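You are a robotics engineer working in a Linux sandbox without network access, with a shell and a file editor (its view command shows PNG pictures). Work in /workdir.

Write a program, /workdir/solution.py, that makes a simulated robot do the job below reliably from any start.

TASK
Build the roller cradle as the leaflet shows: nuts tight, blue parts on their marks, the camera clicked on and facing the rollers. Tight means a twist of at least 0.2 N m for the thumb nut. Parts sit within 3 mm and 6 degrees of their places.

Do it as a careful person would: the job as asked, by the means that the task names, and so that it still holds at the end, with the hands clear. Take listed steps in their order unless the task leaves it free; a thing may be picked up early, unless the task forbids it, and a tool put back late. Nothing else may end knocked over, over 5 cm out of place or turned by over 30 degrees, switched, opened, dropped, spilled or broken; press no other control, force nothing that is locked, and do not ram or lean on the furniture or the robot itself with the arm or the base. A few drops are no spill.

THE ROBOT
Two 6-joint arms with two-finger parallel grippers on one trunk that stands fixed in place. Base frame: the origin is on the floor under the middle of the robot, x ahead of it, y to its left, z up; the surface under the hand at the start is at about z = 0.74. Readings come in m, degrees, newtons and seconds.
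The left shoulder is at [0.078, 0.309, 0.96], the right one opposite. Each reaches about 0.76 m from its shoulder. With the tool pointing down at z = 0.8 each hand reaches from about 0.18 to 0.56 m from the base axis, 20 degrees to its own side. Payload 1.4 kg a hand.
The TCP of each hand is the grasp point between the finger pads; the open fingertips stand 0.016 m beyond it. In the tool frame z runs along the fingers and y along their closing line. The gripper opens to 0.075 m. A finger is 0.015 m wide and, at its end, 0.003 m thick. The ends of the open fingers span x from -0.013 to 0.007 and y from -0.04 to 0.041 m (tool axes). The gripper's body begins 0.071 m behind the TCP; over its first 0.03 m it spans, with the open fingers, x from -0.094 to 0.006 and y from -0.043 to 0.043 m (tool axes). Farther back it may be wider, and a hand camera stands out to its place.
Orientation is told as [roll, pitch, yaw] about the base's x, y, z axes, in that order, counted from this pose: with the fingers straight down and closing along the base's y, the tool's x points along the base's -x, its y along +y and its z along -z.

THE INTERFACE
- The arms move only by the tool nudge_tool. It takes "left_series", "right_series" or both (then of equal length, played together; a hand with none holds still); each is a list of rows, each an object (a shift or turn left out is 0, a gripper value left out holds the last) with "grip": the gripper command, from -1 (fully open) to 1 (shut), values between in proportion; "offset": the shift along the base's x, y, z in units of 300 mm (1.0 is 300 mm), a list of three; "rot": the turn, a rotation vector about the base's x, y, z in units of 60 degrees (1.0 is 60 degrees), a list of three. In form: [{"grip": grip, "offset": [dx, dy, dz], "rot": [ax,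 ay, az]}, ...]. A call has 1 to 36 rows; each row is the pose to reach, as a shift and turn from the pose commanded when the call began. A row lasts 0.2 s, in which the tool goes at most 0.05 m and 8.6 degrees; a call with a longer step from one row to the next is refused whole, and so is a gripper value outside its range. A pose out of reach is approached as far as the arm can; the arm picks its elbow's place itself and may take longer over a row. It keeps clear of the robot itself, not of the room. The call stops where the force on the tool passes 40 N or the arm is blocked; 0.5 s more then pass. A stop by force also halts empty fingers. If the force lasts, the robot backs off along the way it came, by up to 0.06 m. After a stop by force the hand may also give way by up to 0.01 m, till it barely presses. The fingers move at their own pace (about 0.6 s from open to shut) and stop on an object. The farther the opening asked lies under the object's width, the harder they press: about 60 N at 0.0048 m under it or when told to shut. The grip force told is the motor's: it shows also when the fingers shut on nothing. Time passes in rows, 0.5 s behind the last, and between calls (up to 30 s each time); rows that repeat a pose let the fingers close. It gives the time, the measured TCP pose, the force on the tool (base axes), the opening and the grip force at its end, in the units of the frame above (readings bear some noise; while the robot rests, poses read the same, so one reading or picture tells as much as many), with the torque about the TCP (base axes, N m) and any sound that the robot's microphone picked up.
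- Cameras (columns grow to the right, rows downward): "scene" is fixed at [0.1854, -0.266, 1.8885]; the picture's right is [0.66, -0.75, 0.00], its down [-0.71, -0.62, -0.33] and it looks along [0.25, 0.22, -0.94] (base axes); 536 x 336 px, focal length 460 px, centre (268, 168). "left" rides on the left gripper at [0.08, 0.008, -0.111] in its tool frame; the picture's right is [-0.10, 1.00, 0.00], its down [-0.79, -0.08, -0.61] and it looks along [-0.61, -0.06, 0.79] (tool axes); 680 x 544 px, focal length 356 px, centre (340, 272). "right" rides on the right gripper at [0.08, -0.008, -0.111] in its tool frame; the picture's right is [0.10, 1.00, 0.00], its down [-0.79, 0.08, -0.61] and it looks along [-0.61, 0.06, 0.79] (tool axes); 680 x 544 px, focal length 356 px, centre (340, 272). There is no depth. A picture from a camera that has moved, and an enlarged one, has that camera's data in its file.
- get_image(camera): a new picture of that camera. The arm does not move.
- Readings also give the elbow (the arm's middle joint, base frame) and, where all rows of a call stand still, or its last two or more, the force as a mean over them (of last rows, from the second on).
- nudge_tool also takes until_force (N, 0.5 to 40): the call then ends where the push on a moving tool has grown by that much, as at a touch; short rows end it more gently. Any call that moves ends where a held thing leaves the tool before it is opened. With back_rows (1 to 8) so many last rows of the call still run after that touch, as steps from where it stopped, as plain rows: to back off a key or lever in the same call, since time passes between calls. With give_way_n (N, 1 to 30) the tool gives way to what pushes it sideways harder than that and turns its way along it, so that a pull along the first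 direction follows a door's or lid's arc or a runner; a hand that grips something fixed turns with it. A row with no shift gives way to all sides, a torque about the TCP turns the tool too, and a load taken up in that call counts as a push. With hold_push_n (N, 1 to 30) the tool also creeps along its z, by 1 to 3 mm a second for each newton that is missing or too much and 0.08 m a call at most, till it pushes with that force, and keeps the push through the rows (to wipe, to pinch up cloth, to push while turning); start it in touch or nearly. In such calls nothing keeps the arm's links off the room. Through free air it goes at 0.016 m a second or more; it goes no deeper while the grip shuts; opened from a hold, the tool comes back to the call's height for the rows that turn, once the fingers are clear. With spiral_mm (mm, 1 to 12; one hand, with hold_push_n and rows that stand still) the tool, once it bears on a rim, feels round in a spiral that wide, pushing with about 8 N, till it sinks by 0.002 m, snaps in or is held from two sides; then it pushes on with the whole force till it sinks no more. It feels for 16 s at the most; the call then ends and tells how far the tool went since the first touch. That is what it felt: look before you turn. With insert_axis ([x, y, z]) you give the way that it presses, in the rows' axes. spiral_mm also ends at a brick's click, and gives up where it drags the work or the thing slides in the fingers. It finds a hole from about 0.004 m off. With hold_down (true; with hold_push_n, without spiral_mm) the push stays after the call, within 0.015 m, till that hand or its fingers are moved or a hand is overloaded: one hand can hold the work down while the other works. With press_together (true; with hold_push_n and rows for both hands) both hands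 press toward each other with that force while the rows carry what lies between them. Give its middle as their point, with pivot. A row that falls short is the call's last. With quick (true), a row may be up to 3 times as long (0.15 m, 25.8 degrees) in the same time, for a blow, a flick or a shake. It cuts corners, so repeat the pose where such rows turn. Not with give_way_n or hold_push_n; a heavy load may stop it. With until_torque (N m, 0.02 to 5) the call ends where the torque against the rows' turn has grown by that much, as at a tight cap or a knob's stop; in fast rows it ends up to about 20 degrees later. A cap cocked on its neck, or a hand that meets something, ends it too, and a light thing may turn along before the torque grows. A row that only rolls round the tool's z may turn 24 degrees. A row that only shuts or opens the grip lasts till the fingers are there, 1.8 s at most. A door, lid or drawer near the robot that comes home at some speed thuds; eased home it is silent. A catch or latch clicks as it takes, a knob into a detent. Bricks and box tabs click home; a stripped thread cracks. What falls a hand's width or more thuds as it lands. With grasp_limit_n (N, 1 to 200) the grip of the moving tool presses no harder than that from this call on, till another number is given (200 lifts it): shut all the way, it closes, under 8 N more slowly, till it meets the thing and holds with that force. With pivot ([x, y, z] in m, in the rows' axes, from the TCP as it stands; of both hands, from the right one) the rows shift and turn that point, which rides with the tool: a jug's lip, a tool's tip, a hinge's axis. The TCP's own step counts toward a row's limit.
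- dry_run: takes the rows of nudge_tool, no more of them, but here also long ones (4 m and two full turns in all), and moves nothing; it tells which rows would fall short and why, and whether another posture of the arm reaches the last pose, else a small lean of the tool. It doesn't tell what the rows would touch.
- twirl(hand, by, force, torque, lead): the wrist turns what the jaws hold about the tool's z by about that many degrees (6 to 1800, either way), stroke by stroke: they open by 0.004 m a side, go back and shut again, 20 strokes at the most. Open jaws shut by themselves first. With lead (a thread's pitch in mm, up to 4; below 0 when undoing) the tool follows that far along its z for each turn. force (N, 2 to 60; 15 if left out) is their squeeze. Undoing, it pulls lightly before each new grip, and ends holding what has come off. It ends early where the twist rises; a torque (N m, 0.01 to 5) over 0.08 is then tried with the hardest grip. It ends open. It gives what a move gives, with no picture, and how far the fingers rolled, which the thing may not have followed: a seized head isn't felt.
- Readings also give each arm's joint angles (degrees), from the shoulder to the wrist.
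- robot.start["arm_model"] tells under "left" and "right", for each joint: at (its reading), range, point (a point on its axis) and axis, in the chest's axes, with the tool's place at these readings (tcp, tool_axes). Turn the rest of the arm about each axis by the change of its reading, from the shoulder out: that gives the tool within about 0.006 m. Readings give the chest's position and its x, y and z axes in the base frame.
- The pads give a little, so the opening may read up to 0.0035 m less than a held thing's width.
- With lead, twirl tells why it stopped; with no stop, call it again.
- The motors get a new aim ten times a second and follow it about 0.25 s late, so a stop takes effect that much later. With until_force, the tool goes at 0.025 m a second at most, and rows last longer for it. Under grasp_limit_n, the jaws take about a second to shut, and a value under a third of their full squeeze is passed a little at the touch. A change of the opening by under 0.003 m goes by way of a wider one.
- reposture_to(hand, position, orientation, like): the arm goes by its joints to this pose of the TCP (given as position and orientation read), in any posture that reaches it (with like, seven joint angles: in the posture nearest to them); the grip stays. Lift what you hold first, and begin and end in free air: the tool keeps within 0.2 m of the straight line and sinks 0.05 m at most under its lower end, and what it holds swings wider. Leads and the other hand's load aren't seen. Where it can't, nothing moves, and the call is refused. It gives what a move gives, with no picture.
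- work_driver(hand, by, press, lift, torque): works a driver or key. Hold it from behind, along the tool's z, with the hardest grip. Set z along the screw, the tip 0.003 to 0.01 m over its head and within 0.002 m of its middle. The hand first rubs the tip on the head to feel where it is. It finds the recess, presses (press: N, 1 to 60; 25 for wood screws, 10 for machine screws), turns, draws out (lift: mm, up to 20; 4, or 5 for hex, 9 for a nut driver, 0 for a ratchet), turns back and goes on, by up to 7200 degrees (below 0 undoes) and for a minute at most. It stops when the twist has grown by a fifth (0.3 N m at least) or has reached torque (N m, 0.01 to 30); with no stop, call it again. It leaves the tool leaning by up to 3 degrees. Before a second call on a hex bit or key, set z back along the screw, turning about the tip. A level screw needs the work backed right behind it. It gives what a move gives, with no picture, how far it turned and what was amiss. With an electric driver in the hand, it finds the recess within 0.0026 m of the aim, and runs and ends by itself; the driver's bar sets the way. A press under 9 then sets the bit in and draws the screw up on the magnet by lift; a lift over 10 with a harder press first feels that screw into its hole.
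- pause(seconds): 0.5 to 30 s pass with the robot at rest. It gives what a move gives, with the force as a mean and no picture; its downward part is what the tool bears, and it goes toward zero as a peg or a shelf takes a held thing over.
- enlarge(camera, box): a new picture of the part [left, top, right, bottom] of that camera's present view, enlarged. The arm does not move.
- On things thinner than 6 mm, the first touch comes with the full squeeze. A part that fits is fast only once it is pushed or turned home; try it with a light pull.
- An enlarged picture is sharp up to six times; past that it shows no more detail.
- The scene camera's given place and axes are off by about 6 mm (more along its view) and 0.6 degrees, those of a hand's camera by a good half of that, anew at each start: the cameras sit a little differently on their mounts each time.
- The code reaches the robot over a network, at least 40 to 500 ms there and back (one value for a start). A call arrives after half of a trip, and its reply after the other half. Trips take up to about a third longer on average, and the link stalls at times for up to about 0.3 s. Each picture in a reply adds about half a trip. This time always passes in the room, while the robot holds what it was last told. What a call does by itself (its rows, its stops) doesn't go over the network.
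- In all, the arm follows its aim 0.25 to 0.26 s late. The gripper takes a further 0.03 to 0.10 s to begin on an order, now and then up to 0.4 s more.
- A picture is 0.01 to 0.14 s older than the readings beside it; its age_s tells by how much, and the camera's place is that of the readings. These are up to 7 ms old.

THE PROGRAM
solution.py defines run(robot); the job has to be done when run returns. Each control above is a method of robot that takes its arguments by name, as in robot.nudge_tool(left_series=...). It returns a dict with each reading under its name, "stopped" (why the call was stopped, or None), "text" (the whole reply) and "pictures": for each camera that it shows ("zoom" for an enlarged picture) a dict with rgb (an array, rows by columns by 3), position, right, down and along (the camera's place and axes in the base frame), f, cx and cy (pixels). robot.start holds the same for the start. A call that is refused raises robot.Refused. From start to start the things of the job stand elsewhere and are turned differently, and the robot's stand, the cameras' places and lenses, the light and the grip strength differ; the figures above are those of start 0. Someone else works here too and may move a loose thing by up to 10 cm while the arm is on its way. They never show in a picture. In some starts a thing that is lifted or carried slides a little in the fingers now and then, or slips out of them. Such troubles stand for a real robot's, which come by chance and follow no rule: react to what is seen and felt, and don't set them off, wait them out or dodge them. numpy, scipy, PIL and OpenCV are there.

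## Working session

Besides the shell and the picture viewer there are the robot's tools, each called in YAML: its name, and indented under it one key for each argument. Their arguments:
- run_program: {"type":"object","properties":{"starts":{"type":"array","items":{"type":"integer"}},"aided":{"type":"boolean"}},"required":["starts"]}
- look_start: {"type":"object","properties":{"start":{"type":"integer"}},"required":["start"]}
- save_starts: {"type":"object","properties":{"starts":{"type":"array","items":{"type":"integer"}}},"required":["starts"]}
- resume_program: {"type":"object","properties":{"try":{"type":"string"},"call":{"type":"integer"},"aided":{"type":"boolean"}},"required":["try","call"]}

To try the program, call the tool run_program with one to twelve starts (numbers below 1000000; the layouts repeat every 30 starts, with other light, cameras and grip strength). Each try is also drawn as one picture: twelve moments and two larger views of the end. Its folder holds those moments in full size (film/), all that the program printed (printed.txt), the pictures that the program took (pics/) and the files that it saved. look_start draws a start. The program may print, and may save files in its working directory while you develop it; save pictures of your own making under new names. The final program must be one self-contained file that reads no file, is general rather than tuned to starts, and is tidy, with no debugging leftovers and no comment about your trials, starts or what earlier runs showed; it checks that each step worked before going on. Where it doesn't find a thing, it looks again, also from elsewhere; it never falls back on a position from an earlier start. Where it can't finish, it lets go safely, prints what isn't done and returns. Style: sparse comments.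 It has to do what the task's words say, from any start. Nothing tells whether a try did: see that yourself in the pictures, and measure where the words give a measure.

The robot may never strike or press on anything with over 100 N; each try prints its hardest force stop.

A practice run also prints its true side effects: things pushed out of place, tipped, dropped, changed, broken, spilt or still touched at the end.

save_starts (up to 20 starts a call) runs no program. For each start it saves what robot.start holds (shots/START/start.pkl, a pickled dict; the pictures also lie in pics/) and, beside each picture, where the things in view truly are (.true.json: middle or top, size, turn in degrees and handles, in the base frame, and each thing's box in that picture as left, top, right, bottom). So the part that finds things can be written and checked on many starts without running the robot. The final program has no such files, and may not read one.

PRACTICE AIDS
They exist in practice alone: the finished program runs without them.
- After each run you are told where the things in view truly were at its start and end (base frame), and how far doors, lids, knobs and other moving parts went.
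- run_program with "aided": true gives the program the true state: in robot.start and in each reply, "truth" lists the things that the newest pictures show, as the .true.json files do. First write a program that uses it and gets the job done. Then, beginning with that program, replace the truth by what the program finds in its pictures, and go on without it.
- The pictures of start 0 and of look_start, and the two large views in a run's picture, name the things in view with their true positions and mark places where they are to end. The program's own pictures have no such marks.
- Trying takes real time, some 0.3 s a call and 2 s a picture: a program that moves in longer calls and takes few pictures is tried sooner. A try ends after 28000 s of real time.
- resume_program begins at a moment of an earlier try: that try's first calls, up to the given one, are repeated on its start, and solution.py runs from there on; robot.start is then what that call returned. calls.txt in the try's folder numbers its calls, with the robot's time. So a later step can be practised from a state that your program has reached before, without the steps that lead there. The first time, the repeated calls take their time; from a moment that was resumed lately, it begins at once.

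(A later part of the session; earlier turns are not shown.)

```bash
cd /workdir; cat src/e_fit.py; sed -n '/^class Shape/,$p' src/c_shape.py
```

```text
# ---------------------------------------------------------------- fitting shapes to a picture

def cross_matrix(v):
    return np.array([[0, -v[2], v[1]], [v[2], 0, -v[0]], [-v[1], v[0], 0]])


def freedom(about, shift, turn, axes=None):
    """Likely motions (mm along and degrees about the axes) as columns of twists about the origin."""
    axes = np.eye(3) if axes is None else axes[:3, :3]
    B = np.block([[axes * shift * MM, cross_matrix(about) @ axes * turn * DEG], [np.zeros((3, 3)), axes * turn * DEG]])
    return B[:, np.abs(B).sum(0) > 0]


def slide(shift):
    return np.append(shift * MM, np.zeros(3))[:, None]


def twisted(T, twist, about):
    return shifted(turned(T, twist[3:], about), twist[:3] + np.cross(twist[3:], about))


def sample(image, uv):
    flat = uv.reshape(len(uv), -1, 2).astype(np.float32)
    out = cv2.remap(image, flat, None, cv2.INTER_LINEAR, borderMode=cv2.BORDER_REPLICATE)
    return out.reshape(uv.shape[:-1] + image.shape[2:])


class Fit:
    """Moves shapes within their freedoms till their edges lie on those of the picture.

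    bodies: (shape, pose); freedoms: (twists, indices of the bodies that they move); blockers only hide.
    """

    def __init__(self, view, bodies, freedoms, blockers=()):
        self.view, self.blockers = view, list(blockers)
        self.shapes, self.start = [b[0] for b in bodies], [b[1] for b in bodies]
        ends = np.cumsum([0] + [B.shape[1] for B, _ in freedoms])
        self.columns = [slice(a, b) for a, b in zip(ends, ends[1:])]
        self.B = np.zeros((len(bodies), 6, ends[-1]))
        for (B, members), columns in zip(freedoms, self.columns):
            self.B[list(members), :, columns] = B
        self.x = np.zeros(ends[-1])
        self.cov = np.eye(ends[-1])
        self.about = self.start[0][:3, 3]
        self.support, self.seen = np.zeros(len(bodies)), np.zeros(len(bodies))

    def poses(self):
        return [twisted(T, B @ self.x, self.about) for T, B in zip(self.start, self.B)]

    def choose_edges(self):
        view, eye = self.view, self.view.T[:3, 3]
        bodies = list(zip(self.shapes, self.poses()))
        size = np.array(view.rgb.shape[1::-1])
        chosen = []
        for k, (shape, T) in enumerate(bodies):
            i, outline = shape.facing(T, eye)
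            p = apply(T, shape.points[i])
            uv = view.project(p)
            along = (view.project(p + shape.tangents[i] @ T[:3, :3].T * MM) - uv) * (shape.length[i] / MM)[:, None]
            weight = np.minimum(np.linalg.norm(along, axis=1) / 5, 1)
            bold = outline | (shape.kind[i] >= Shape.HOLE)
            lifted = p + unit(shape.n1[i] + shape.n2[i]) @ T[:3, :3].T * 0.1 * MM
            ok = ((uv > 3) & (uv < size - 4)).all(1) & ((p - eye) @ view.T[:3, 2] > 0.02)
            chosen.append([c[ok] for c in (np.full(len(i), k), shape.points[i], shape.tangents[i],
                                           shape.kind[i] == Shape.LINE, bold, weight * np.where(bold, 1, 0.3), i, lifted)])
        *columns, lifted = (np.concatenate(c) for c in zip(*chosen))
        ok = np.ones(len(lifted), bool)
        for shape, T in self.blockers + bodies:
            ok[ok] = ~shape.hides(T, eye, lifted[ok])
        self.body, self.local, self.tangent, self.painted, self.bold, self.weight, self.index = (c[ok] for c in columns)
        return ok.sum() >= 8

    def linearise(self):
        """Pixels of the edge points, their normals, and how the pixels move with the unknowns."""
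        view = self.view
        T = np.array(self.poses())[self.body]
        p = np.einsum('nij,nj->ni', T[:, :3, :3], self.local) + T[:, :3, 3]
        c = (p - view.T[:3, 3]) @ view.T[:3, :3]
        ray = c[:, :2] / c[:, 2:]
        G = (view.T[:3, :2].T - ray[:, :, None] * view.T[:3, 2]) * (view.f / c[:, 2])[:, None, None]
        along = unit(np.einsum('nij,njk,nk->ni', G, T[:, :3, :3], self.tangent))
        J = np.concatenate([G, np.cross(p[:, None], G)], axis=2) @ self.B[self.body]
        return ray * view.f + view.c, along[:, ::-1] * (1, -1), J

    def strengths(self, uv, normal, reach, stride=1.0):
        """Strength of the picture's edges along each normal."""
        offsets = np.arange(-reach - 3, reach + 4) * stride
        line = uv[:, None] + offsets[:, None] * normal[:, None]
        beside = normal[:, None, ::-1] * (1, -1)
        tone = sum(sample(self.view.tones, line + s * beside) for s in (-1.6, 0, 1.6)) / 3
        change = tone[:, 4:-2] - tone[:, 2:-4]
        grey = change.mean(2)
        strength = np.sqrt(grey ** 2 + 2 * ((change - grey[..., None]) ** 2).sum(2))
        g = tone[self.painted, :, 2]
        strength[self.painted] = (g[:, 3:-3] + (g[:, 2:-4] + g[:, 4:-2]) / 2 - g[:, :-6] - g[:, 6:]
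                                  - np.abs(g[:, :-6] - g[:, 6:]) / 2).clip(0)
        return strength

    def search(self, rounds=5, count=500):
        """Coarse alignment by drawing poses from a narrowing spread."""
        if not self.choose_edges():
            return self
        uv, normal, J = self.linearise()
        rng = np.random.default_rng(0)
        pick = rng.choice(len(uv), min(len(uv), 220), False, self.weight / self.weight.sum())
        uv, J, painted, weight = uv[pick], J[pick], self.painted[pick], np.sqrt(self.weight[pick])
        reach = np.sqrt((J ** 2).sum(2)).max(1)
        lo = np.maximum((uv - 3 * reach[:, None]).min(0) - 8, 0).astype(int)
        hi = ((uv + 3 * reach[:, None]).max(0) + 8).astype(int)
        maps = edge_maps(self.view.tones[lo[1]:hi[1], lo[0]:hi[0]])
        layer = np.round(np.arctan2(normal[pick, 1], normal[pick, 0]) / math.pi * len(maps)).astype(int) % len(maps)
        flow = J.reshape(-1, len(self.x)).T.astype(np.float32)
        tries = rng.normal(size=(4 * count, len(self.x))) * 1.3 - self.x
        tries[0] = 0
        for k in range(rounds):
            size = 0.5 * 0.55 ** k
            at = (uv - lo + 0.5 + (tries.astype(np.float32) @ flow).reshape(len(tries), -1, 2)).astype(int)
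            gap = maps[layer, at[..., 1].clip(0, maps.shape[1] - 1), at[..., 0].clip(0, maps.shape[2] - 1)]
            score = (1 / (1 + (gap / max(1.2, 0.5 * size * np.median(reach))) ** 2)) @ weight / weight.sum()
            best = tries[np.argsort(0.002 * ((tries + self.x) ** 2).sum(1) - score)[:count // 20]]
            tries = np.vstack([best, np.repeat(best, 20, 0) + rng.normal(size=(count, len(self.x))) * size])
        self.x = self.x + best[0]
        return self

    def refine(self, reaches=(8, 5, 3, 2)):
        for n, reach in enumerate(reaches):
            if n in (0, 2) and not self.choose_edges():
                self.support[:] = 0
                return self
            uv, normal, J = self.linearise()
            J = np.einsum('ni,nij->nj', normal, J)
            s = self.strengths(uv, normal, reach + 1)
            left, mid, right = s[:, :-2], s[:, 1:-1], s[:, 2:]
            peak = (mid > left) & (mid >= right)
            place = np.arange(-reach, reach + 1) + 0.5 * (right - left) / np.maximum(2 * mid - left - right, 1e-6) * peak
            merit = peak * np.clip((mid - 0.012) / 0.05, 0, 1) * (mid / (mid.max(1, keepdims=True) + 1e-6))
            step = np.zeros_like(self.x)
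            for width in np.array([0.6, 0.4, 0.3]) * reach:
                like = merit * np.exp(-0.5 * ((place - (J @ step)[:, None]) / width) ** 2)
                total = like.sum(1) + 1e-9
                aim, trust = (like * place).sum(1) / total, total / (total + 0.15)
                w = trust * self.weight / (1.5 * width) ** 2
                self.cov = np.linalg.inv(J.T @ (J * w[:, None]) + np.eye(len(step)))
                step = self.cov @ (J.T @ (w * aim) - self.x)
            self.x = self.x + step
        self.last = uv, normal, aim - J @ step, trust, J
        self.seen = np.bincount(self.body, self.weight * self.bold, len(self.shapes))
        self.support = np.bincount(self.body, self.weight * self.bold * trust * 1.15, len(self.shapes)) / (self.seen + 1)
        return self


def best_fit(view, bodies, freedoms, blockers):
    """A fit from where the bodies are believed to be or, if that is poor, from a search."""
    fits = [Fit(view, bodies, freedoms, blockers).refine()]
    if fits[0].support[0] < 0.8:
        fits.append(Fit(view, bodies, freedoms, blockers).search().refine())
    return max(fits, key=lambda fit: fit.support @ fit.seen / (fit.seen.sum() + 1) - 0.002 * fit.x @ fit.x)


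def edge_maps(tones, count=8):
    """For each of some directions, the distance to the nearest edge whose normal points about that way."""
    gx, gy = cv2.Sobel(tones, cv2.CV_32F, 1, 0), cv2.Sobel(tones, cv2.CV_32F, 0, 1)
    xx, yy, xy = (gx * gx).sum(2), (gy * gy).sum(2), (gx * gy).sum(2)
    size, angle = np.sqrt(xx + yy) * 1000, 0.5 * np.arctan2(2 * xy, xx - yy)
    floor = max(3 * float(np.median(size)), 150)
    edge = cv2.Canny((size * np.cos(angle)).astype(np.int16), (size * np.sin(angle)).astype(np.int16),
                     floor, 1.8 * floor, L2gradient=True) > 0
    turn = angle[edge] / math.pi * count
    maps = []
    for k in range(count):
        blank = np.ones(edge.shape, np.uint8)
        blank[edge] = np.abs((turn - k + count / 2) % count - count / 2) > 1.1
        maps.append(np.minimum(cv2.distanceTransform(blank, cv2.DIST_L2, 3), 1000))
    return np.array(maps)
class Shape:
    """Convex pieces, and points on the edges that a camera may see: creases, outlines, holes and painted lines."""
    CREASE, ROUND, HOLLOW, HOLE, LINE = range(5)

    def __init__(self, solids, holes=(), lines=(), step=2.5):
        self.solids = solids
        self.corners = np.vstack([s.corners for s in solids])
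        self.outer = Solid(self.corners / MM, solids[0].colour)
        self.corners = self.corners[self.outer.hull.vertices]
        self.centre, self.radius = self.outer.centre, self.outer.radius
        rows = []
        for solid in (s for s in solids if s.drawn):
            for a, b, n1, n2 in solid.edges():
                kind = self.ROUND if solid.soft or n1 @ n2 > 0.84 else self.CREASE
                points = spread(a, b, step * MM)
                rows += [(p, unit(b - a), n1, n2, kind, solid.colour, norm(b - a) / len(points)) for p in points]
        for kind, loops in ((self.HOLE, holes), (self.LINE, lines)):
            for loop, normal in loops:
                loop = np.array(loop) * MM
                for a, b in zip(loop, np.roll(loop, 1, 0)):
                    points = spread(a, b, step * MM)
                    rows += [(p, unit(b - a), normal, normal, kind, METAL, norm(b - a) / len(points)) for p in points]
        columns = [np.array(c) for c in zip(*rows)]
        keep = self.sort_joints(*columns[:6])
        self.points, self.tangents, self.n1, self.n2, self.kind, self.colour, self.length = (c[keep] for c in columns)

    def sort_joints(self, points, tangents, n1, n2, kind, colour):
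        """Drops edges buried where pieces meet flush, and marks those that lie in an inner corner."""
        a = (np.arange(24) + 0.5) * math.pi / 12
        ring = points[:, None] + 0.1 * MM * (np.cos(a)[:, None] * n1[:, None]
                                             + np.sin(a)[:, None] * np.cross(tangents, n1)[:, None])
        filled = (self.distance(ring) < 0).sum(1)
        piece = kind <= self.ROUND
        kind[piece & (filled > 12)] = self.HOLLOW
        return ~piece | (kind == self.ROUND) | ((filled != 12) & (filled < 22))

    def distance(self, points):
        return np.min([s.distance(points) for s in self.solids], axis=0)

    def hides(self, T, eye, points):
        back = inv(T)
        eye, points = apply(back, eye), apply(back, points)
        hidden = self.outer.hides(eye, points)
        if hidden.any():
            hidden[hidden] = np.any([s.hides(eye, points[hidden]) for s in self.solids], axis=0)
        return hidden

    def facing(self, T, eye):
        """Indices of the edge points turned to the eye, and which of them lie on an outline."""
        way = apply(inv(T), eye) - self.points
        f1, f2 = (way * self.n1).sum(1) > 0, (way * self.n2).sum(1) > 0
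        index = np.flatnonzero(np.where(self.kind == self.ROUND, f1 != f2, f1 | f2))
        return index, ((f1 != f2) & (self.kind <= self.ROUND))[index]

    @cached_property
    def skin(self):
        """Points just off the surface, with normals and materials."""
        pieces = [s.skin(math.sqrt(self.outer.hull.area / 150)) for s in self.solids]
        points, normals = (np.vstack(c) for c in zip(*pieces))
        colours = np.repeat([s.colour for s in self.solids], [len(p) for p, _ in pieces])
        points = points + 0.2 * MM * normals
        keep = self.distance(points) > 0
        return points[keep], normals[keep], colours[keep]

    def skin_in_sight(self, T, eye):
        points, normals, colours = self.skin
        i = np.flatnonzero((unit(apply(inv(T), eye) - points) * normals).sum(1) > 0.25)
        i = i[~self.hides(T, eye, apply(T, points[i]))]
        return points[i], colours[i]
```

```bash
cd /workdir; ls; wc -l src/*.py; cat stub.sh; cat build.sh; cat solution.py
```

```text
__pycache__
a.txt
build.sh
cal.pkl
calib7.pkl
dev.py
dims.py
ed.py
edit
exp0.py
lg.sh
lib.py
log.txt
m.py
o
pics
runs
shots
solution.py
src
start0
stub.sh
t1.py
t10.py
t11.py
t12.py
t13.py
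t14.py
t15.py
t2.py
t20.py
t21.py
t22.py
t23.py
t3.py
t30.py
t31.py
t32.py
t33.py
t34.py
t35.py
t36.py
t37.py
t38.py
t4.py
t5.py
t6.py
t7.py
t8.py
t9.py
tr.py
v
   146 src/a_geo.py
    61 src/b_kin.py
   154 src/c_shape.py
    98 src/d_parts.py
   176 src/e_fit.py
    93 src/f_cal.py
   183 src/g_things.py
   306 src/h_find.py
    74 src/i_body.py
   211 src/j_arm.py
   216 src/k_plan.py
   229 src/l_eyes.py
   479 src/m_job.py
  2426 total
#!/bin/bash
# stub.sh [checkpoint] [limit] [upto]
ck=${1:+,\'$1\'}
printf "import sys; sys.path.insert(0,'/workdir')\nfrom dev import *\nS.limit=${2:-9}; S.upto=${3:-99}\ndef run(robot): main(robot,full$ck)\n" > /workdir/solution.py
#!/bin/bash
cat /workdir/src/*.py > /workdir/solution.py; cp /workdir/solution.py /workdir/final_$(date +%H%M).py.bak
import sys; sys.path.insert(0,'/workdir')
from dev import *
S.drops=2; S.limit=14; S.upto=99
def run(robot): main(robot,full)
```

```bash
cd /workdir; cat src/m_job.py
```

```text
# ---------------------------------------------------------------- handling parts

def clearance(thing, tool):
    """How far the tool must rise for its fingertips to be level with the thing's top."""
    return max(apply(thing.T, thing.shape.corners)[:, 2].max() - apply(tool, finger_points(0))[:, 2].min(), 0)


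class Hands(Eyes):
    def find_again(self, arm, view, thing, least):
        score = self.see(arm, view, [thing], least)
        if score is not None and score < least:
            self.world.refute(thing)
            self.lost = thing.centre
            raise Trouble(f'the {thing.kind.name} is not where it was')

    def take_hold(self, thing, carry):
        arm, kind, world = carry.arm, thing.kind, self.world

        def grasp():
            return kind.nearest_twin(thing.T, carry.start) @ carry.approach

        height, planned, self.recent = clearance(thing, grasp()), strain(arm, grasp()[None]), []
        self.travel(arm, arm.above(grasp(), height + 0.025), carry.opening)
        view = self.look(arm)
        self.find_again(arm, view, thing, 0.5)
        self.review(arm, view, [t for t in world.things if t.kind.pinches and not t.built and 0 < norm(t.centre - thing.centre) < 0.15])
        if not Relief(world.bodies(thing)).admits(shifted(grasp(), EZ * 0.003)[None], carry.opening - MM)[0]:
            raise Trouble(f'something stands too near the {kind.name}')
        if strain(arm, grasp()[None]) > planned + 2.5:
            raise Trouble(f'the {kind.name} needs another grasp')
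        arm.glide([arm.above(grasp(), height + 0.005)])
        slack = np.clip((carry.opening - carry.width) / MM / 8, 0.6, 2)
        arm.settle(arm.cal.tool(arm.above(grasp(), height + 0.003)), (slack, slack, 2.5, 1.5, 1.5, 1.5))
        arm.glide([arm.above(grasp(), h) for h in np.linspace(height, 0.002, int(height / 0.008) + 2)[1:]])
        self.find_again(arm, self.look(arm, thing.centre, 1.5), thing, 0.4)
        arm.settle(grasp())
        before = inv(arm.tool) @ kind.nearest_twin(thing.T, carry.start)
        arm.grip(0)
        if not -4.5 * MM < arm.gap - carry.width < 2 * MM or arm.gap < 2 * MM:
            arm.grip(carry.opening)
            raise Trouble(f'the {kind.name} is not gripped')
        offset = difference(before @ carry.approach, np.eye(4)) * (1, 0, 1, 0, 1, 0)
        arm.held, arm.hold, arm.width = thing, moved(np.eye(4), offset) @ inv(carry.grasp), carry.width

    def pick(self, thing, carry):
        self.take_hold(thing, carry)
        arm, kind = carry.arm, thing.kind
        low = arm.tool[2, 3]
        arm.rise(0.032 if kind is RAIL else 0.04)
        if arm.tool[2, 3] < low + 0.018:
            self.let_go(arm, carry.opening)
            raise Trouble(f'the {kind.name} is stuck')
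        self.look(arm, apply(arm.carried, thing.shape.centre), 1 if kind is RAIL else 1.8)

    def press(self, arm, T, force):
        """Lowers the held thing toward T and gives how far it stays above that."""
        path = arm.line(T @ inv(arm.hold), 3)
        arm.move(arm.led(path) + [arm.pushing(path[-1], force, arm.hold[:3, 3])] * 2)
        return (arm.carried - T)[2, 3]

    def let_go(self, arm, opening):
        thing = arm.held
        thing.T, arm.held = arm.carried, None
        arm.move([arm.q])
        arm.grip(opening)
        arm.rise(clearance(thing, arm.tool) + 0.02, step=8)

    def bring(self, arm, stance, height):
        """Carries the held thing over a stance, which is planned anew if the thing has slid in the fingers."""
        for _ in range(3):
            hold, (T, tool, opening) = arm.hold, stance().chosen(0, 0)
            self.travel(arm, arm.above(tool, height + 0.025))
            self.look(arm)
            if (np.abs(difference(arm.hold, hold)) < 3.5 * UNITS).all():
                break
        arm.glide([arm.above(T @ inv(arm.hold), height + h * MM) for h in (20, 12, 5, 0)])
        return T, opening

    def set_down(self, arm, wish=None):
        """Puts the held thing on the table, in the pose wished for if the hold allows that."""
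        thing, relief = arm.held, Relief(self.world.bodies(arm.held))

        def stance():
            stances = [] if wish is None else [Stance([arm], thing.kind, wish, relief, grasps=arm.grasps)]
            if not stances or np.isinf(stances[0].costs.min()):
                stances = stopovers(self.world, [arm], thing.kind, relief, thing.kind.rests, arm.grasps)
            best = min(stances, key=lambda s: s.costs.min() + 9 * (s.T[2, 2] < 0.9), default=None)
            if best is None or np.isinf(best.costs.min()):
                raise Trouble(f'there is no free place for the {thing.kind.name}')
            return best

        T, opening = self.bring(arm, stance, 0.015)
        arm.glide(arm.line(shifted(T, EZ * 0.007) @ inv(arm.hold), 6))
        self.press(arm, shifted(T, -EZ * MM), -EZ * 2)
        self.let_go(arm, opening)
        thing.T, thing.level, thing.doubt = T, True, 3.0
        self.find_again(arm, self.look(arm), thing, 0.5)

    def align(self, arm, goal, height, zoom=1.8, limits=(0.5, 0.5, 1.3, 1, 1, 0.7)):
        """Holds the thing so far above its goal, by sight."""
        for _ in range(5):
            self.look(arm, apply(goal(), EZ * (height + 0.01)), zoom)
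            T, point = shifted(goal(), EZ * height) @ inv(arm.hold), arm.hold[:3, 3]
            if np.abs(arm.miss(T, point, limits)[0]).max() < 1.4:
                return
            arm.settle(T, limits, point)
            limits = np.multiply(limits, (1.05, 1.05, 1.1, 1.3, 1.3, 1.15))

    def insert(self, arm, place, goal, rest):
        """Brings the held thing down, past each rim in turn, till it is `rest` above its goal."""
        def height():
            return (arm.carried - goal())[2, 3]

        def lower(level):
            if height() > level + 0.008:
                arm.glide(arm.line(shifted(goal(), EZ * (level + 0.005)) @ inv(arm.hold), 3))
            T = shifted(goal(), EZ * level)
            arm.settle(T @ inv(arm.hold), (0.6, 0.6, 1.2, 2, 2, 1.3), arm.hold[:3, 3], 4)
            if height() > level + 0.002:
                self.press(arm, T, -EZ * 1.5)
            return height() < max(level + 0.002, min(place.entries[-1] - 0.004, 0.005))

        for _ in range(6):
            self.align(arm, goal, place.entries[0] + 0.003)
            down = all(lower(level) for level in [*(place.entries - 0.004), rest])
            if arm.clicked or down and norm((arm.carried - goal())[:2, 3]) < 0.004:
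                return
            arm.rise(max(place.entries[0] + 0.004 - height(), 0.003))
        raise Trouble(f'the {place.kind.name} does not go in')

    def insert_rail(self, arm, place, goal):
        """The rail is tipped so that one edge dips between the brackets, laid against them and righted."""
        def tipped(angle, way):
            return turned(goal(), goal()[:3, 0] * -way * angle * DEG, apply(goal(), EY * way * 10 * MM))

        top = place.entries[0]
        strains = {way: strain(arm, (shifted(tipped(14, way), EZ * top) @ inv(arm.hold))[None])[0] for way in (1, -1)}
        ways = [way for way in sorted(strains, key=strains.get) if strains[way] <= min(strains.values()) + 1]
        for way in (ways * 5)[:5]:
            side = goal()[:3, 1] * way
            self.align(arm, lambda: shifted(tipped(14, way), -side * 0.003), top + 0.004, 1, (0.8, 0.8, 1.5, 0.4, 1, 0.4))
            for angle, depth, back, push in ((14, 5, 3, 0), (14, 8, 0, 3), (7, 14, 0, 2), (0, 20, 0, 0)):
                self.press(arm, shifted(tipped(angle, way), EZ * (top - depth * MM) - side * back * MM), side * push - EZ * angle / 5)
            self.look(arm)
            if (arm.carried - goal())[2, 3] < top - 0.012 and self.lay_rail(arm, place, goal):
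                return
            arm.rise(top + 0.012 - (arm.carried - goal())[2, 3])
        raise Trouble('the rail does not go in')

    def lay_rail(self, arm, place, goal):
        """Its ends are out of sight; one that comes down on its pin shows in the rail's slope."""
        for _ in range(8):
            self.align(arm, goal, place.entries[1] + 0.004, 1, (2, 0.6, 2, 0.8, 4, 2))
            if self.press(arm, goal(), -EZ * 5) < 0.002:
                return True
            self.look(arm)
            arm.hold = arm.hold @ pose(EX * np.sign(arm.carried[2, 0]) * 0.002)

    def click(self, arm, goal):
        for force in (1, 2, 3, 4.5, 6, 9, 13, 18):
            if not arm.clicked:
                arm.move([arm.pushing(arm.joints(goal() @ inv(arm.hold)), -EZ * force, arm.hold[:3, 3])] * 2)
        arm.move([arm.q])
        if not arm.clicked:
            raise Trouble('the camera does not click')

    def slide_to(self, arm, mark):
        self.align(arm, lambda: arm.held.kind.nearest_twin(mark, arm.carried), 0.5 * MM, 1.5, (0.8, 0.5, 1, 1, 1, 1.5))

    def stroke(self, arm, seat, grasp, angles, heights, force=0, **options):
        """Turns the hand about the stud, easing in and out, from the first angle and height to the last."""
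        def path(rows):
            shares = (1 - np.cos(np.linspace(0, math.pi, rows + 1))) / 2
            a, h = (np.interp(shares, np.linspace(0, 1, len(v)), v) for v in (angles, heights))
            return [arm.joints(shifted(turned(seat, -EZ * a[k]), EZ * h[k]) @ grasp) for k in range(rows + 1)]

        way = path(int(12 * np.abs(np.diff(path(12), axis=0) / PACE).max()) + 2)[1:]
        return arm.send([arm.pushing(q, EZ * force) for q in arm.led(way)] + [way[-1]], **options)

    def start_nut(self, arm, seat):
        arm.grip(LIGHT_GRIP)
        self.stroke(arm, seat, inv(arm.hold), (0, 70 * DEG), (THREAD, THREAD - 70 * DEG * LEAD), -3)
        self.let_go(arm, WIDE_GRIP)

    def screw(self, nut, seat):
        arm, grasp, seat, span = plan_strokes(self.arms, Relief(self.world.bodies(nut)), seat)
        nut.T, nut.level, nut.doubt = shifted(seat, EZ * (nut.T - seat)[2, 3]), False, 1.5
        self.travel(arm, arm.above(nut.T @ grasp, 0.02), WIDE_GRIP)
        self.run_down(arm, nut, seat, grasp, span)
        begin, span = easiest_stretch(arm, seat, grasp, span)
        self.turn_open(arm, seat, grasp, (0, begin))
        self.tighten(arm, nut, turned(seat, -EZ * begin), grasp, span)
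        arm.held, arm.hold = nut, inv(arm.tool) @ seat
        self.let_go(arm, WIDE_GRIP)
        return arm

    def straddle(self, arm, tool):
        if not arm.settle(tool, (2, 2, 1.6, 2, 2, 5)):
            raise Trouble('the fingers do not get to the thumb nut')

    def turn_open(self, arm, seat, grasp, angles, height=0):
        arm.grip(WIDE_GRIP)
        self.stroke(arm, seat, grasp, angles, height + np.array([2, 5, 5, 4, 0.5]) * MM, quick=True)

    def run_down(self, arm, nut, seat, grasp, span):
        """Stroke by stroke, with a grip that slips before the thread suffers."""
        seated = False
        for k in range(int(1.5 * THREAD / LEAD / span) + 4):
            if k % 3 == 0 or seated:
                self.find_again(arm, self.look(arm, nut.centre, 1.8), nut, 0.45)
            height = max((nut.T - seat)[2, 3], 0)
            self.straddle(arm, shifted(seat, EZ * height) @ grasp)
            if seated and height < 0.8 * MM:
                return
            arm.grip(LIGHT_GRIP)
            pace = {'quick': True} if height > span * LEAD + 0.5 * MM else {'until_torque': 0.1}
            seated = self.stroke(arm, seat, grasp, (0, span), (height, max(height - span * LEAD, 0)), **pace) or height < span * LEAD
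            angle = (heading(seat[:, 0]) - heading((arm.tool @ inv(grasp))[:, 0]) + 1) % (2 * math.pi) - 1
            height = max(height - angle * LEAD, 0)
            nut.T = shifted(seat, EZ * height)
            self.turn_open(arm, seat, grasp, (min(angle, span), 0), height)
        raise Trouble('the thumb nut does not run down')

    def tighten(self, arm, nut, seat, grasp, span):
        """Step by step with the hardest grip, till the joints' lag and the torque reading both show the twist."""
        for _ in range(int(450 * DEG / span) + 1):
            self.find_again(arm, self.look(arm, nut.centre, 1.8), nut, 0.45)
            self.straddle(arm, seat @ grasp)
            arm.grip(0)
            angle = twist = 0
            while angle < span:
                angle = min(angle + (10 if twist < TIGHT / 2 else 4) * DEG, span)
                arm.move([arm.joints(turned(seat, -EZ * angle) @ grasp)] * 2)
                twist = arm.twist(apply(seat @ grasp, TIP))
                if twist > TIGHT and arm.torque[2] > 0.6 * TIGHT:
                    return
            arm.move([arm.q])
            self.turn_open(arm, seat, grasp, (span, 0))
        raise Trouble('the thumb nut does not get tight')


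# ---------------------------------------------------------------- the job

PATIENCE = 12


class Job(Hands):
    def __init__(self, robot):
        super().__init__(robot)
        self.steps, self.lost = leaflet_steps(), None

    @property
    def places(self):
        return [place for step in self.steps for place in step]

    def loose_at(self, place):
        return next((t for t in self.world.all(place.kind) if not t.built and norm((t.T - place.goal(self.plate))[:3, 3]) < 0.011), None)

    def choose(self, places):
        """The loose thing that suits the first of these places best, with the others in mind."""
        world, kind = self.world, places[0].kind
        things = [t for t in world.all(kind) if not t.built]
        if not things:
            raise Trouble(f'no loose {kind.name} is found')
        sources = [Stance(self.arms, kind, t.T, Relief(world.bodies(t))).costs for t in things]
        relief = Relief(world.bodies(*things))
        targets = [Stance(self.arms, kind, p.goal(self.plate), relief).costs for p in places if p.kind is kind][:len(things)]
        costs = np.array([[min((s + t).min(), min(s.min(), 20) + min(t.min(), 20) + 2 * REGRASP) for s in sources] for t in targets])
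        costs[0] *= 1.1
        return things[min(itertools.permutations(range(len(things))), key=lambda p: sum(c[i] for c, i in zip(costs, p)))[0]]

    def obstacle(self, thing, place):
        """A loose part that is in the way of taking the thing to its place."""
        world, goal = self.world, place.goal(self.plate)
        loose = [t for t in world.things if t.kind.pinches and not t.built and t is not thing and t.kind is not ROLLER]
        for other in loose:
            if not Relief([other.body]).spares(goal[None], thing.shape.skin[0], 8, -2)[0]:
                return other

        def cost(*gone):
            relief = Relief(world.bodies(thing, *gone))
            return (min(source_stance(self.arms, thing, relief).costs.min(), 30)
                    + min(target_stance(self.arms, place, goal, relief).costs.min(), 30))

        near = [t for t in loose if min(norm(t.centre - p) for p in (thing.centre, goal[:3, 3])) < 0.2 + t.shape.radius]
        if near and cost() > cost(*near) + 6:
            return min(near, key=lambda t: cost(t) - cost(*[o for o in near if o is not t]))

    def seat(self, arm, place):
        thing, kind, relief = arm.held, place.kind, Relief(self.world.bodies(arm.held))

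        def stance():
            for slack in (0, 1.5 * MM, 3 * MM):
                found = target_stance([arm], place, shifted(place.goal(self.plate), EZ * slack), relief, arm.grasps)
                if np.isfinite(found.costs.min()):
                    return found
            raise Trouble(f'the {kind.name} sits badly in the fingers')

        def goal():
            return kind.nearest_twin(place.goal(self.plate), end)

        end, opening = self.bring(arm, stance, place.entries[0] + 0.012)
        arm.clicked = False
        if kind is RAIL:
            self.insert_rail(arm, place, goal)
        else:
            self.insert(arm, place, goal, {NUT: THREAD, CAMERA: 0.002}.get(kind, 0))
        if kind is BRACKET:
            self.press(arm, goal(), goal()[:3, 1] * 2 - EZ * 1.5)
        if kind is CAMERA:
            self.click(arm, goal)
            place.base.thing.doubt = 1.5
        place.tried = True
        if kind is NUT:
            return self.start_nut(arm, goal())
        self.leave(arm, place, opening)
        self.accept(arm, thing, place)

    def leave(self, arm, place, opening):
        """Lets go; what rides on the rail is first slid to its mark."""
        try:
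            if place.kind in (SADDLE, STOP, POST, CAMERA):
                self.slide_to(arm, place.mark(self.plate))
        finally:
            self.let_go(arm, opening)

    def accept(self, arm, thing, place):
        thing.T, thing.level, thing.doubt = place.kind.nearest_twin(place.goal(self.plate), thing.T), False, 1.5
        self.find_again(arm, self.look(arm, thing.centre, 1 if place.kind is RAIL else 1.6), thing, 0.45)
        if not place.holds(thing, self.plate):
            raise Trouble(f'the {place.kind.name} is not in its place')
        place.fill(thing)

    def astray(self, place):
        return place.kind.colour == BLUE and abs((inv(place.mark(self.plate)) @ place.thing.T)[0, 3]) > min(1.3 + 0.2 * place.slides, 2.5) * MM

    def true_up(self, place):
        """Slides a blue part along the rail to its mark; the post goes by the camera once that is on."""
        place.slides += 1
        handle = next((p for p in self.places if p.base is place and p.kind is CAMERA and p.thing), place)
        stance = Stance(self.arms, handle.kind, handle.thing.T, Relief(self.world.bodies(handle.thing)))
        carry = Carry(self.arms, stance, stance)
        if np.isinf(carry.cost):
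            raise Trouble(f'no grasp reaches the {handle.kind.name}')
        self.take_hold(handle.thing, carry)
        self.leave(carry.arm, handle, carry.opening)
        self.accept(carry.arm, place.thing, place)

    def recover(self):
        """Frees the hands and looks for what was lost."""
        world = self.world
        for arm in self.arms:
            if arm.held and not arm.holding:
                self.lost = arm.carried[:3, 3] * FLAT + EZ * PLATE_TOP
                world.things.remove(arm.held)
                arm.held = None
            if arm.tool[2, 3] < TABLE_Z + 0.15:
                arm.rise(0.05)
            if arm.held:
                thing = arm.held
                self.set_down(arm)
                world.things.remove(thing)
                self.lost = thing.centre
        for place in self.places:
            if place.thing not in world.things:
                place.thing = None
        self.inspect([p for p in self.places if p.tried and not p.thing])
        if self.lost is not None:
            lost, self.lost = self.lost, None
            self.hunt(lost)
        if world.lacking(PARTS):
            self.overview()
            self.search(PARTS)

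    def inspect(self, places):
        """Looks from up to three sides whether these places have their parts, and how those stand."""
        world, seen, missed = self.world, set(), []
        for aside, roll, doubt in ((0, 0, 2), (-70, -50, 4), (70, 50, 4)):
            view = point = None
            for place in sorted(places, key=lambda p: (round(p.mark(self.plate)[1, 3], 2), -p.mark(self.plate)[2, 3])):
                goal = place.goal(self.plate)
                if not view or norm(goal[:2, 3] - point[:2]) > 0.07:
                    point = apply(goal, place.kind.shape.centre)
                    arm = self.look_at(point + self.plate.T[:3, 0] * aside * MM, 0.25, roll)
                    view = arm and self.look(arm)
                thing = place.thing or self.loose_at(place) or Thing(place.kind, goal)
                thing.level, thing.doubt = thing.built and thing not in [*seen, *missed], doubt
                score = view and self.see(arm, view, [thing])
                if score is None:
                    continue
                (seen.add if score > 0.5 else missed.append)(thing)
                if score > 0.5 and place.holds(thing, self.plate):
                    world.things += [thing] * (thing not in world.things)
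                    places.remove(place)
                    if place.kind is not NUT:
                        place.fill(thing)
        for place in places:
            if place.thing in seen:
                place.thing.built, place.thing = False, None
            elif missed.count(place.thing) > 1:
                world.things.remove(place.thing)
                place.thing = None
            elif place.thing:
                place.fill(place.thing)

    def advance(self, places):
        """Does one move toward filling the first of these places."""
        place, goal = places[0], places[0].goal(self.plate)
        nut = place.kind is NUT and self.loose_at(place)
        if nut:
            return self.accept(self.screw(nut, goal), nut, place)
        thing = self.choose(places)
        obstacle = self.obstacle(thing, place)
        carry = plan_carry(self.world, self.arms, *([obstacle] if obstacle else [thing, place, goal]))
        if carry is None:
            self.world.refute(obstacle or thing)
            self.lost = (obstacle or thing).centre
            raise Trouble(f'no grasp reaches the {(obstacle or thing).kind.name}')
        self.pick(obstacle or thing, carry)
        if carry.end is goal:
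            self.seat(carry.arm, place)
        else:
            self.set_down(carry.arm, carry.end)

    def next_move(self):
        """Gives True once there is nothing left to do."""
        for place in self.places:
            if place.thing and place.kind.colour != BLUE:
                place.thing.T = place.kind.nearest_twin(place.goal(self.plate), place.thing.T)
        astray = [p for p in self.places if p.thing and self.astray(p)]
        unfinished = next(filter(None, ([p for p in step if not p.thing] for step in self.steps)), [])
        if astray and not any(p.base is astray[0] for p in unfinished):
            self.true_up(astray[0])
        elif unfinished:
            self.advance(unfinished)
        else:
            self.inspect([p for p in self.places if p.kind in RIDERS])
            return all(p.thing and not self.astray(p) for p in self.places)

    def assemble(self):
        patience, most, troubled = PATIENCE, 0, False
        while patience:
            try:
                if troubled:
                    self.recover()
                troubled = False
                if not self.surveyed:
                    self.survey()
                if self.next_move():
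                    return
            except (Trouble, self.robot.Refused) as trouble:
                print(f'Trying again: {trouble}.')
                troubled = self.plate is not None
            built = sum(bool(p.thing) for p in self.places)
            patience, most = PATIENCE if built > most else patience - 1, max(built, most)

    def withdraw(self):
        """Empties the hands, takes them clear and tells what is not done."""
        for arm in self.arms * 3:
            try:
                if arm.held:
                    self.set_down(arm)
                if arm.tool[2, 3] < TABLE_Z + 0.15:
                    arm.rise(0.05)
                self.park(arm)
            except (Trouble, self.robot.Refused):
                arm.held = arm.held if arm.holding else None
        undone = [p.kind.name for p in self.places if not p.thing or self.astray(p)]
        print('Not in place: ' + ', '.join(undone) + '.' if undone else 'The cradle is built.')


def run(robot):
    job = Job(robot)
    try:
        job.assemble()
    finally:
        job.withdraw()
```

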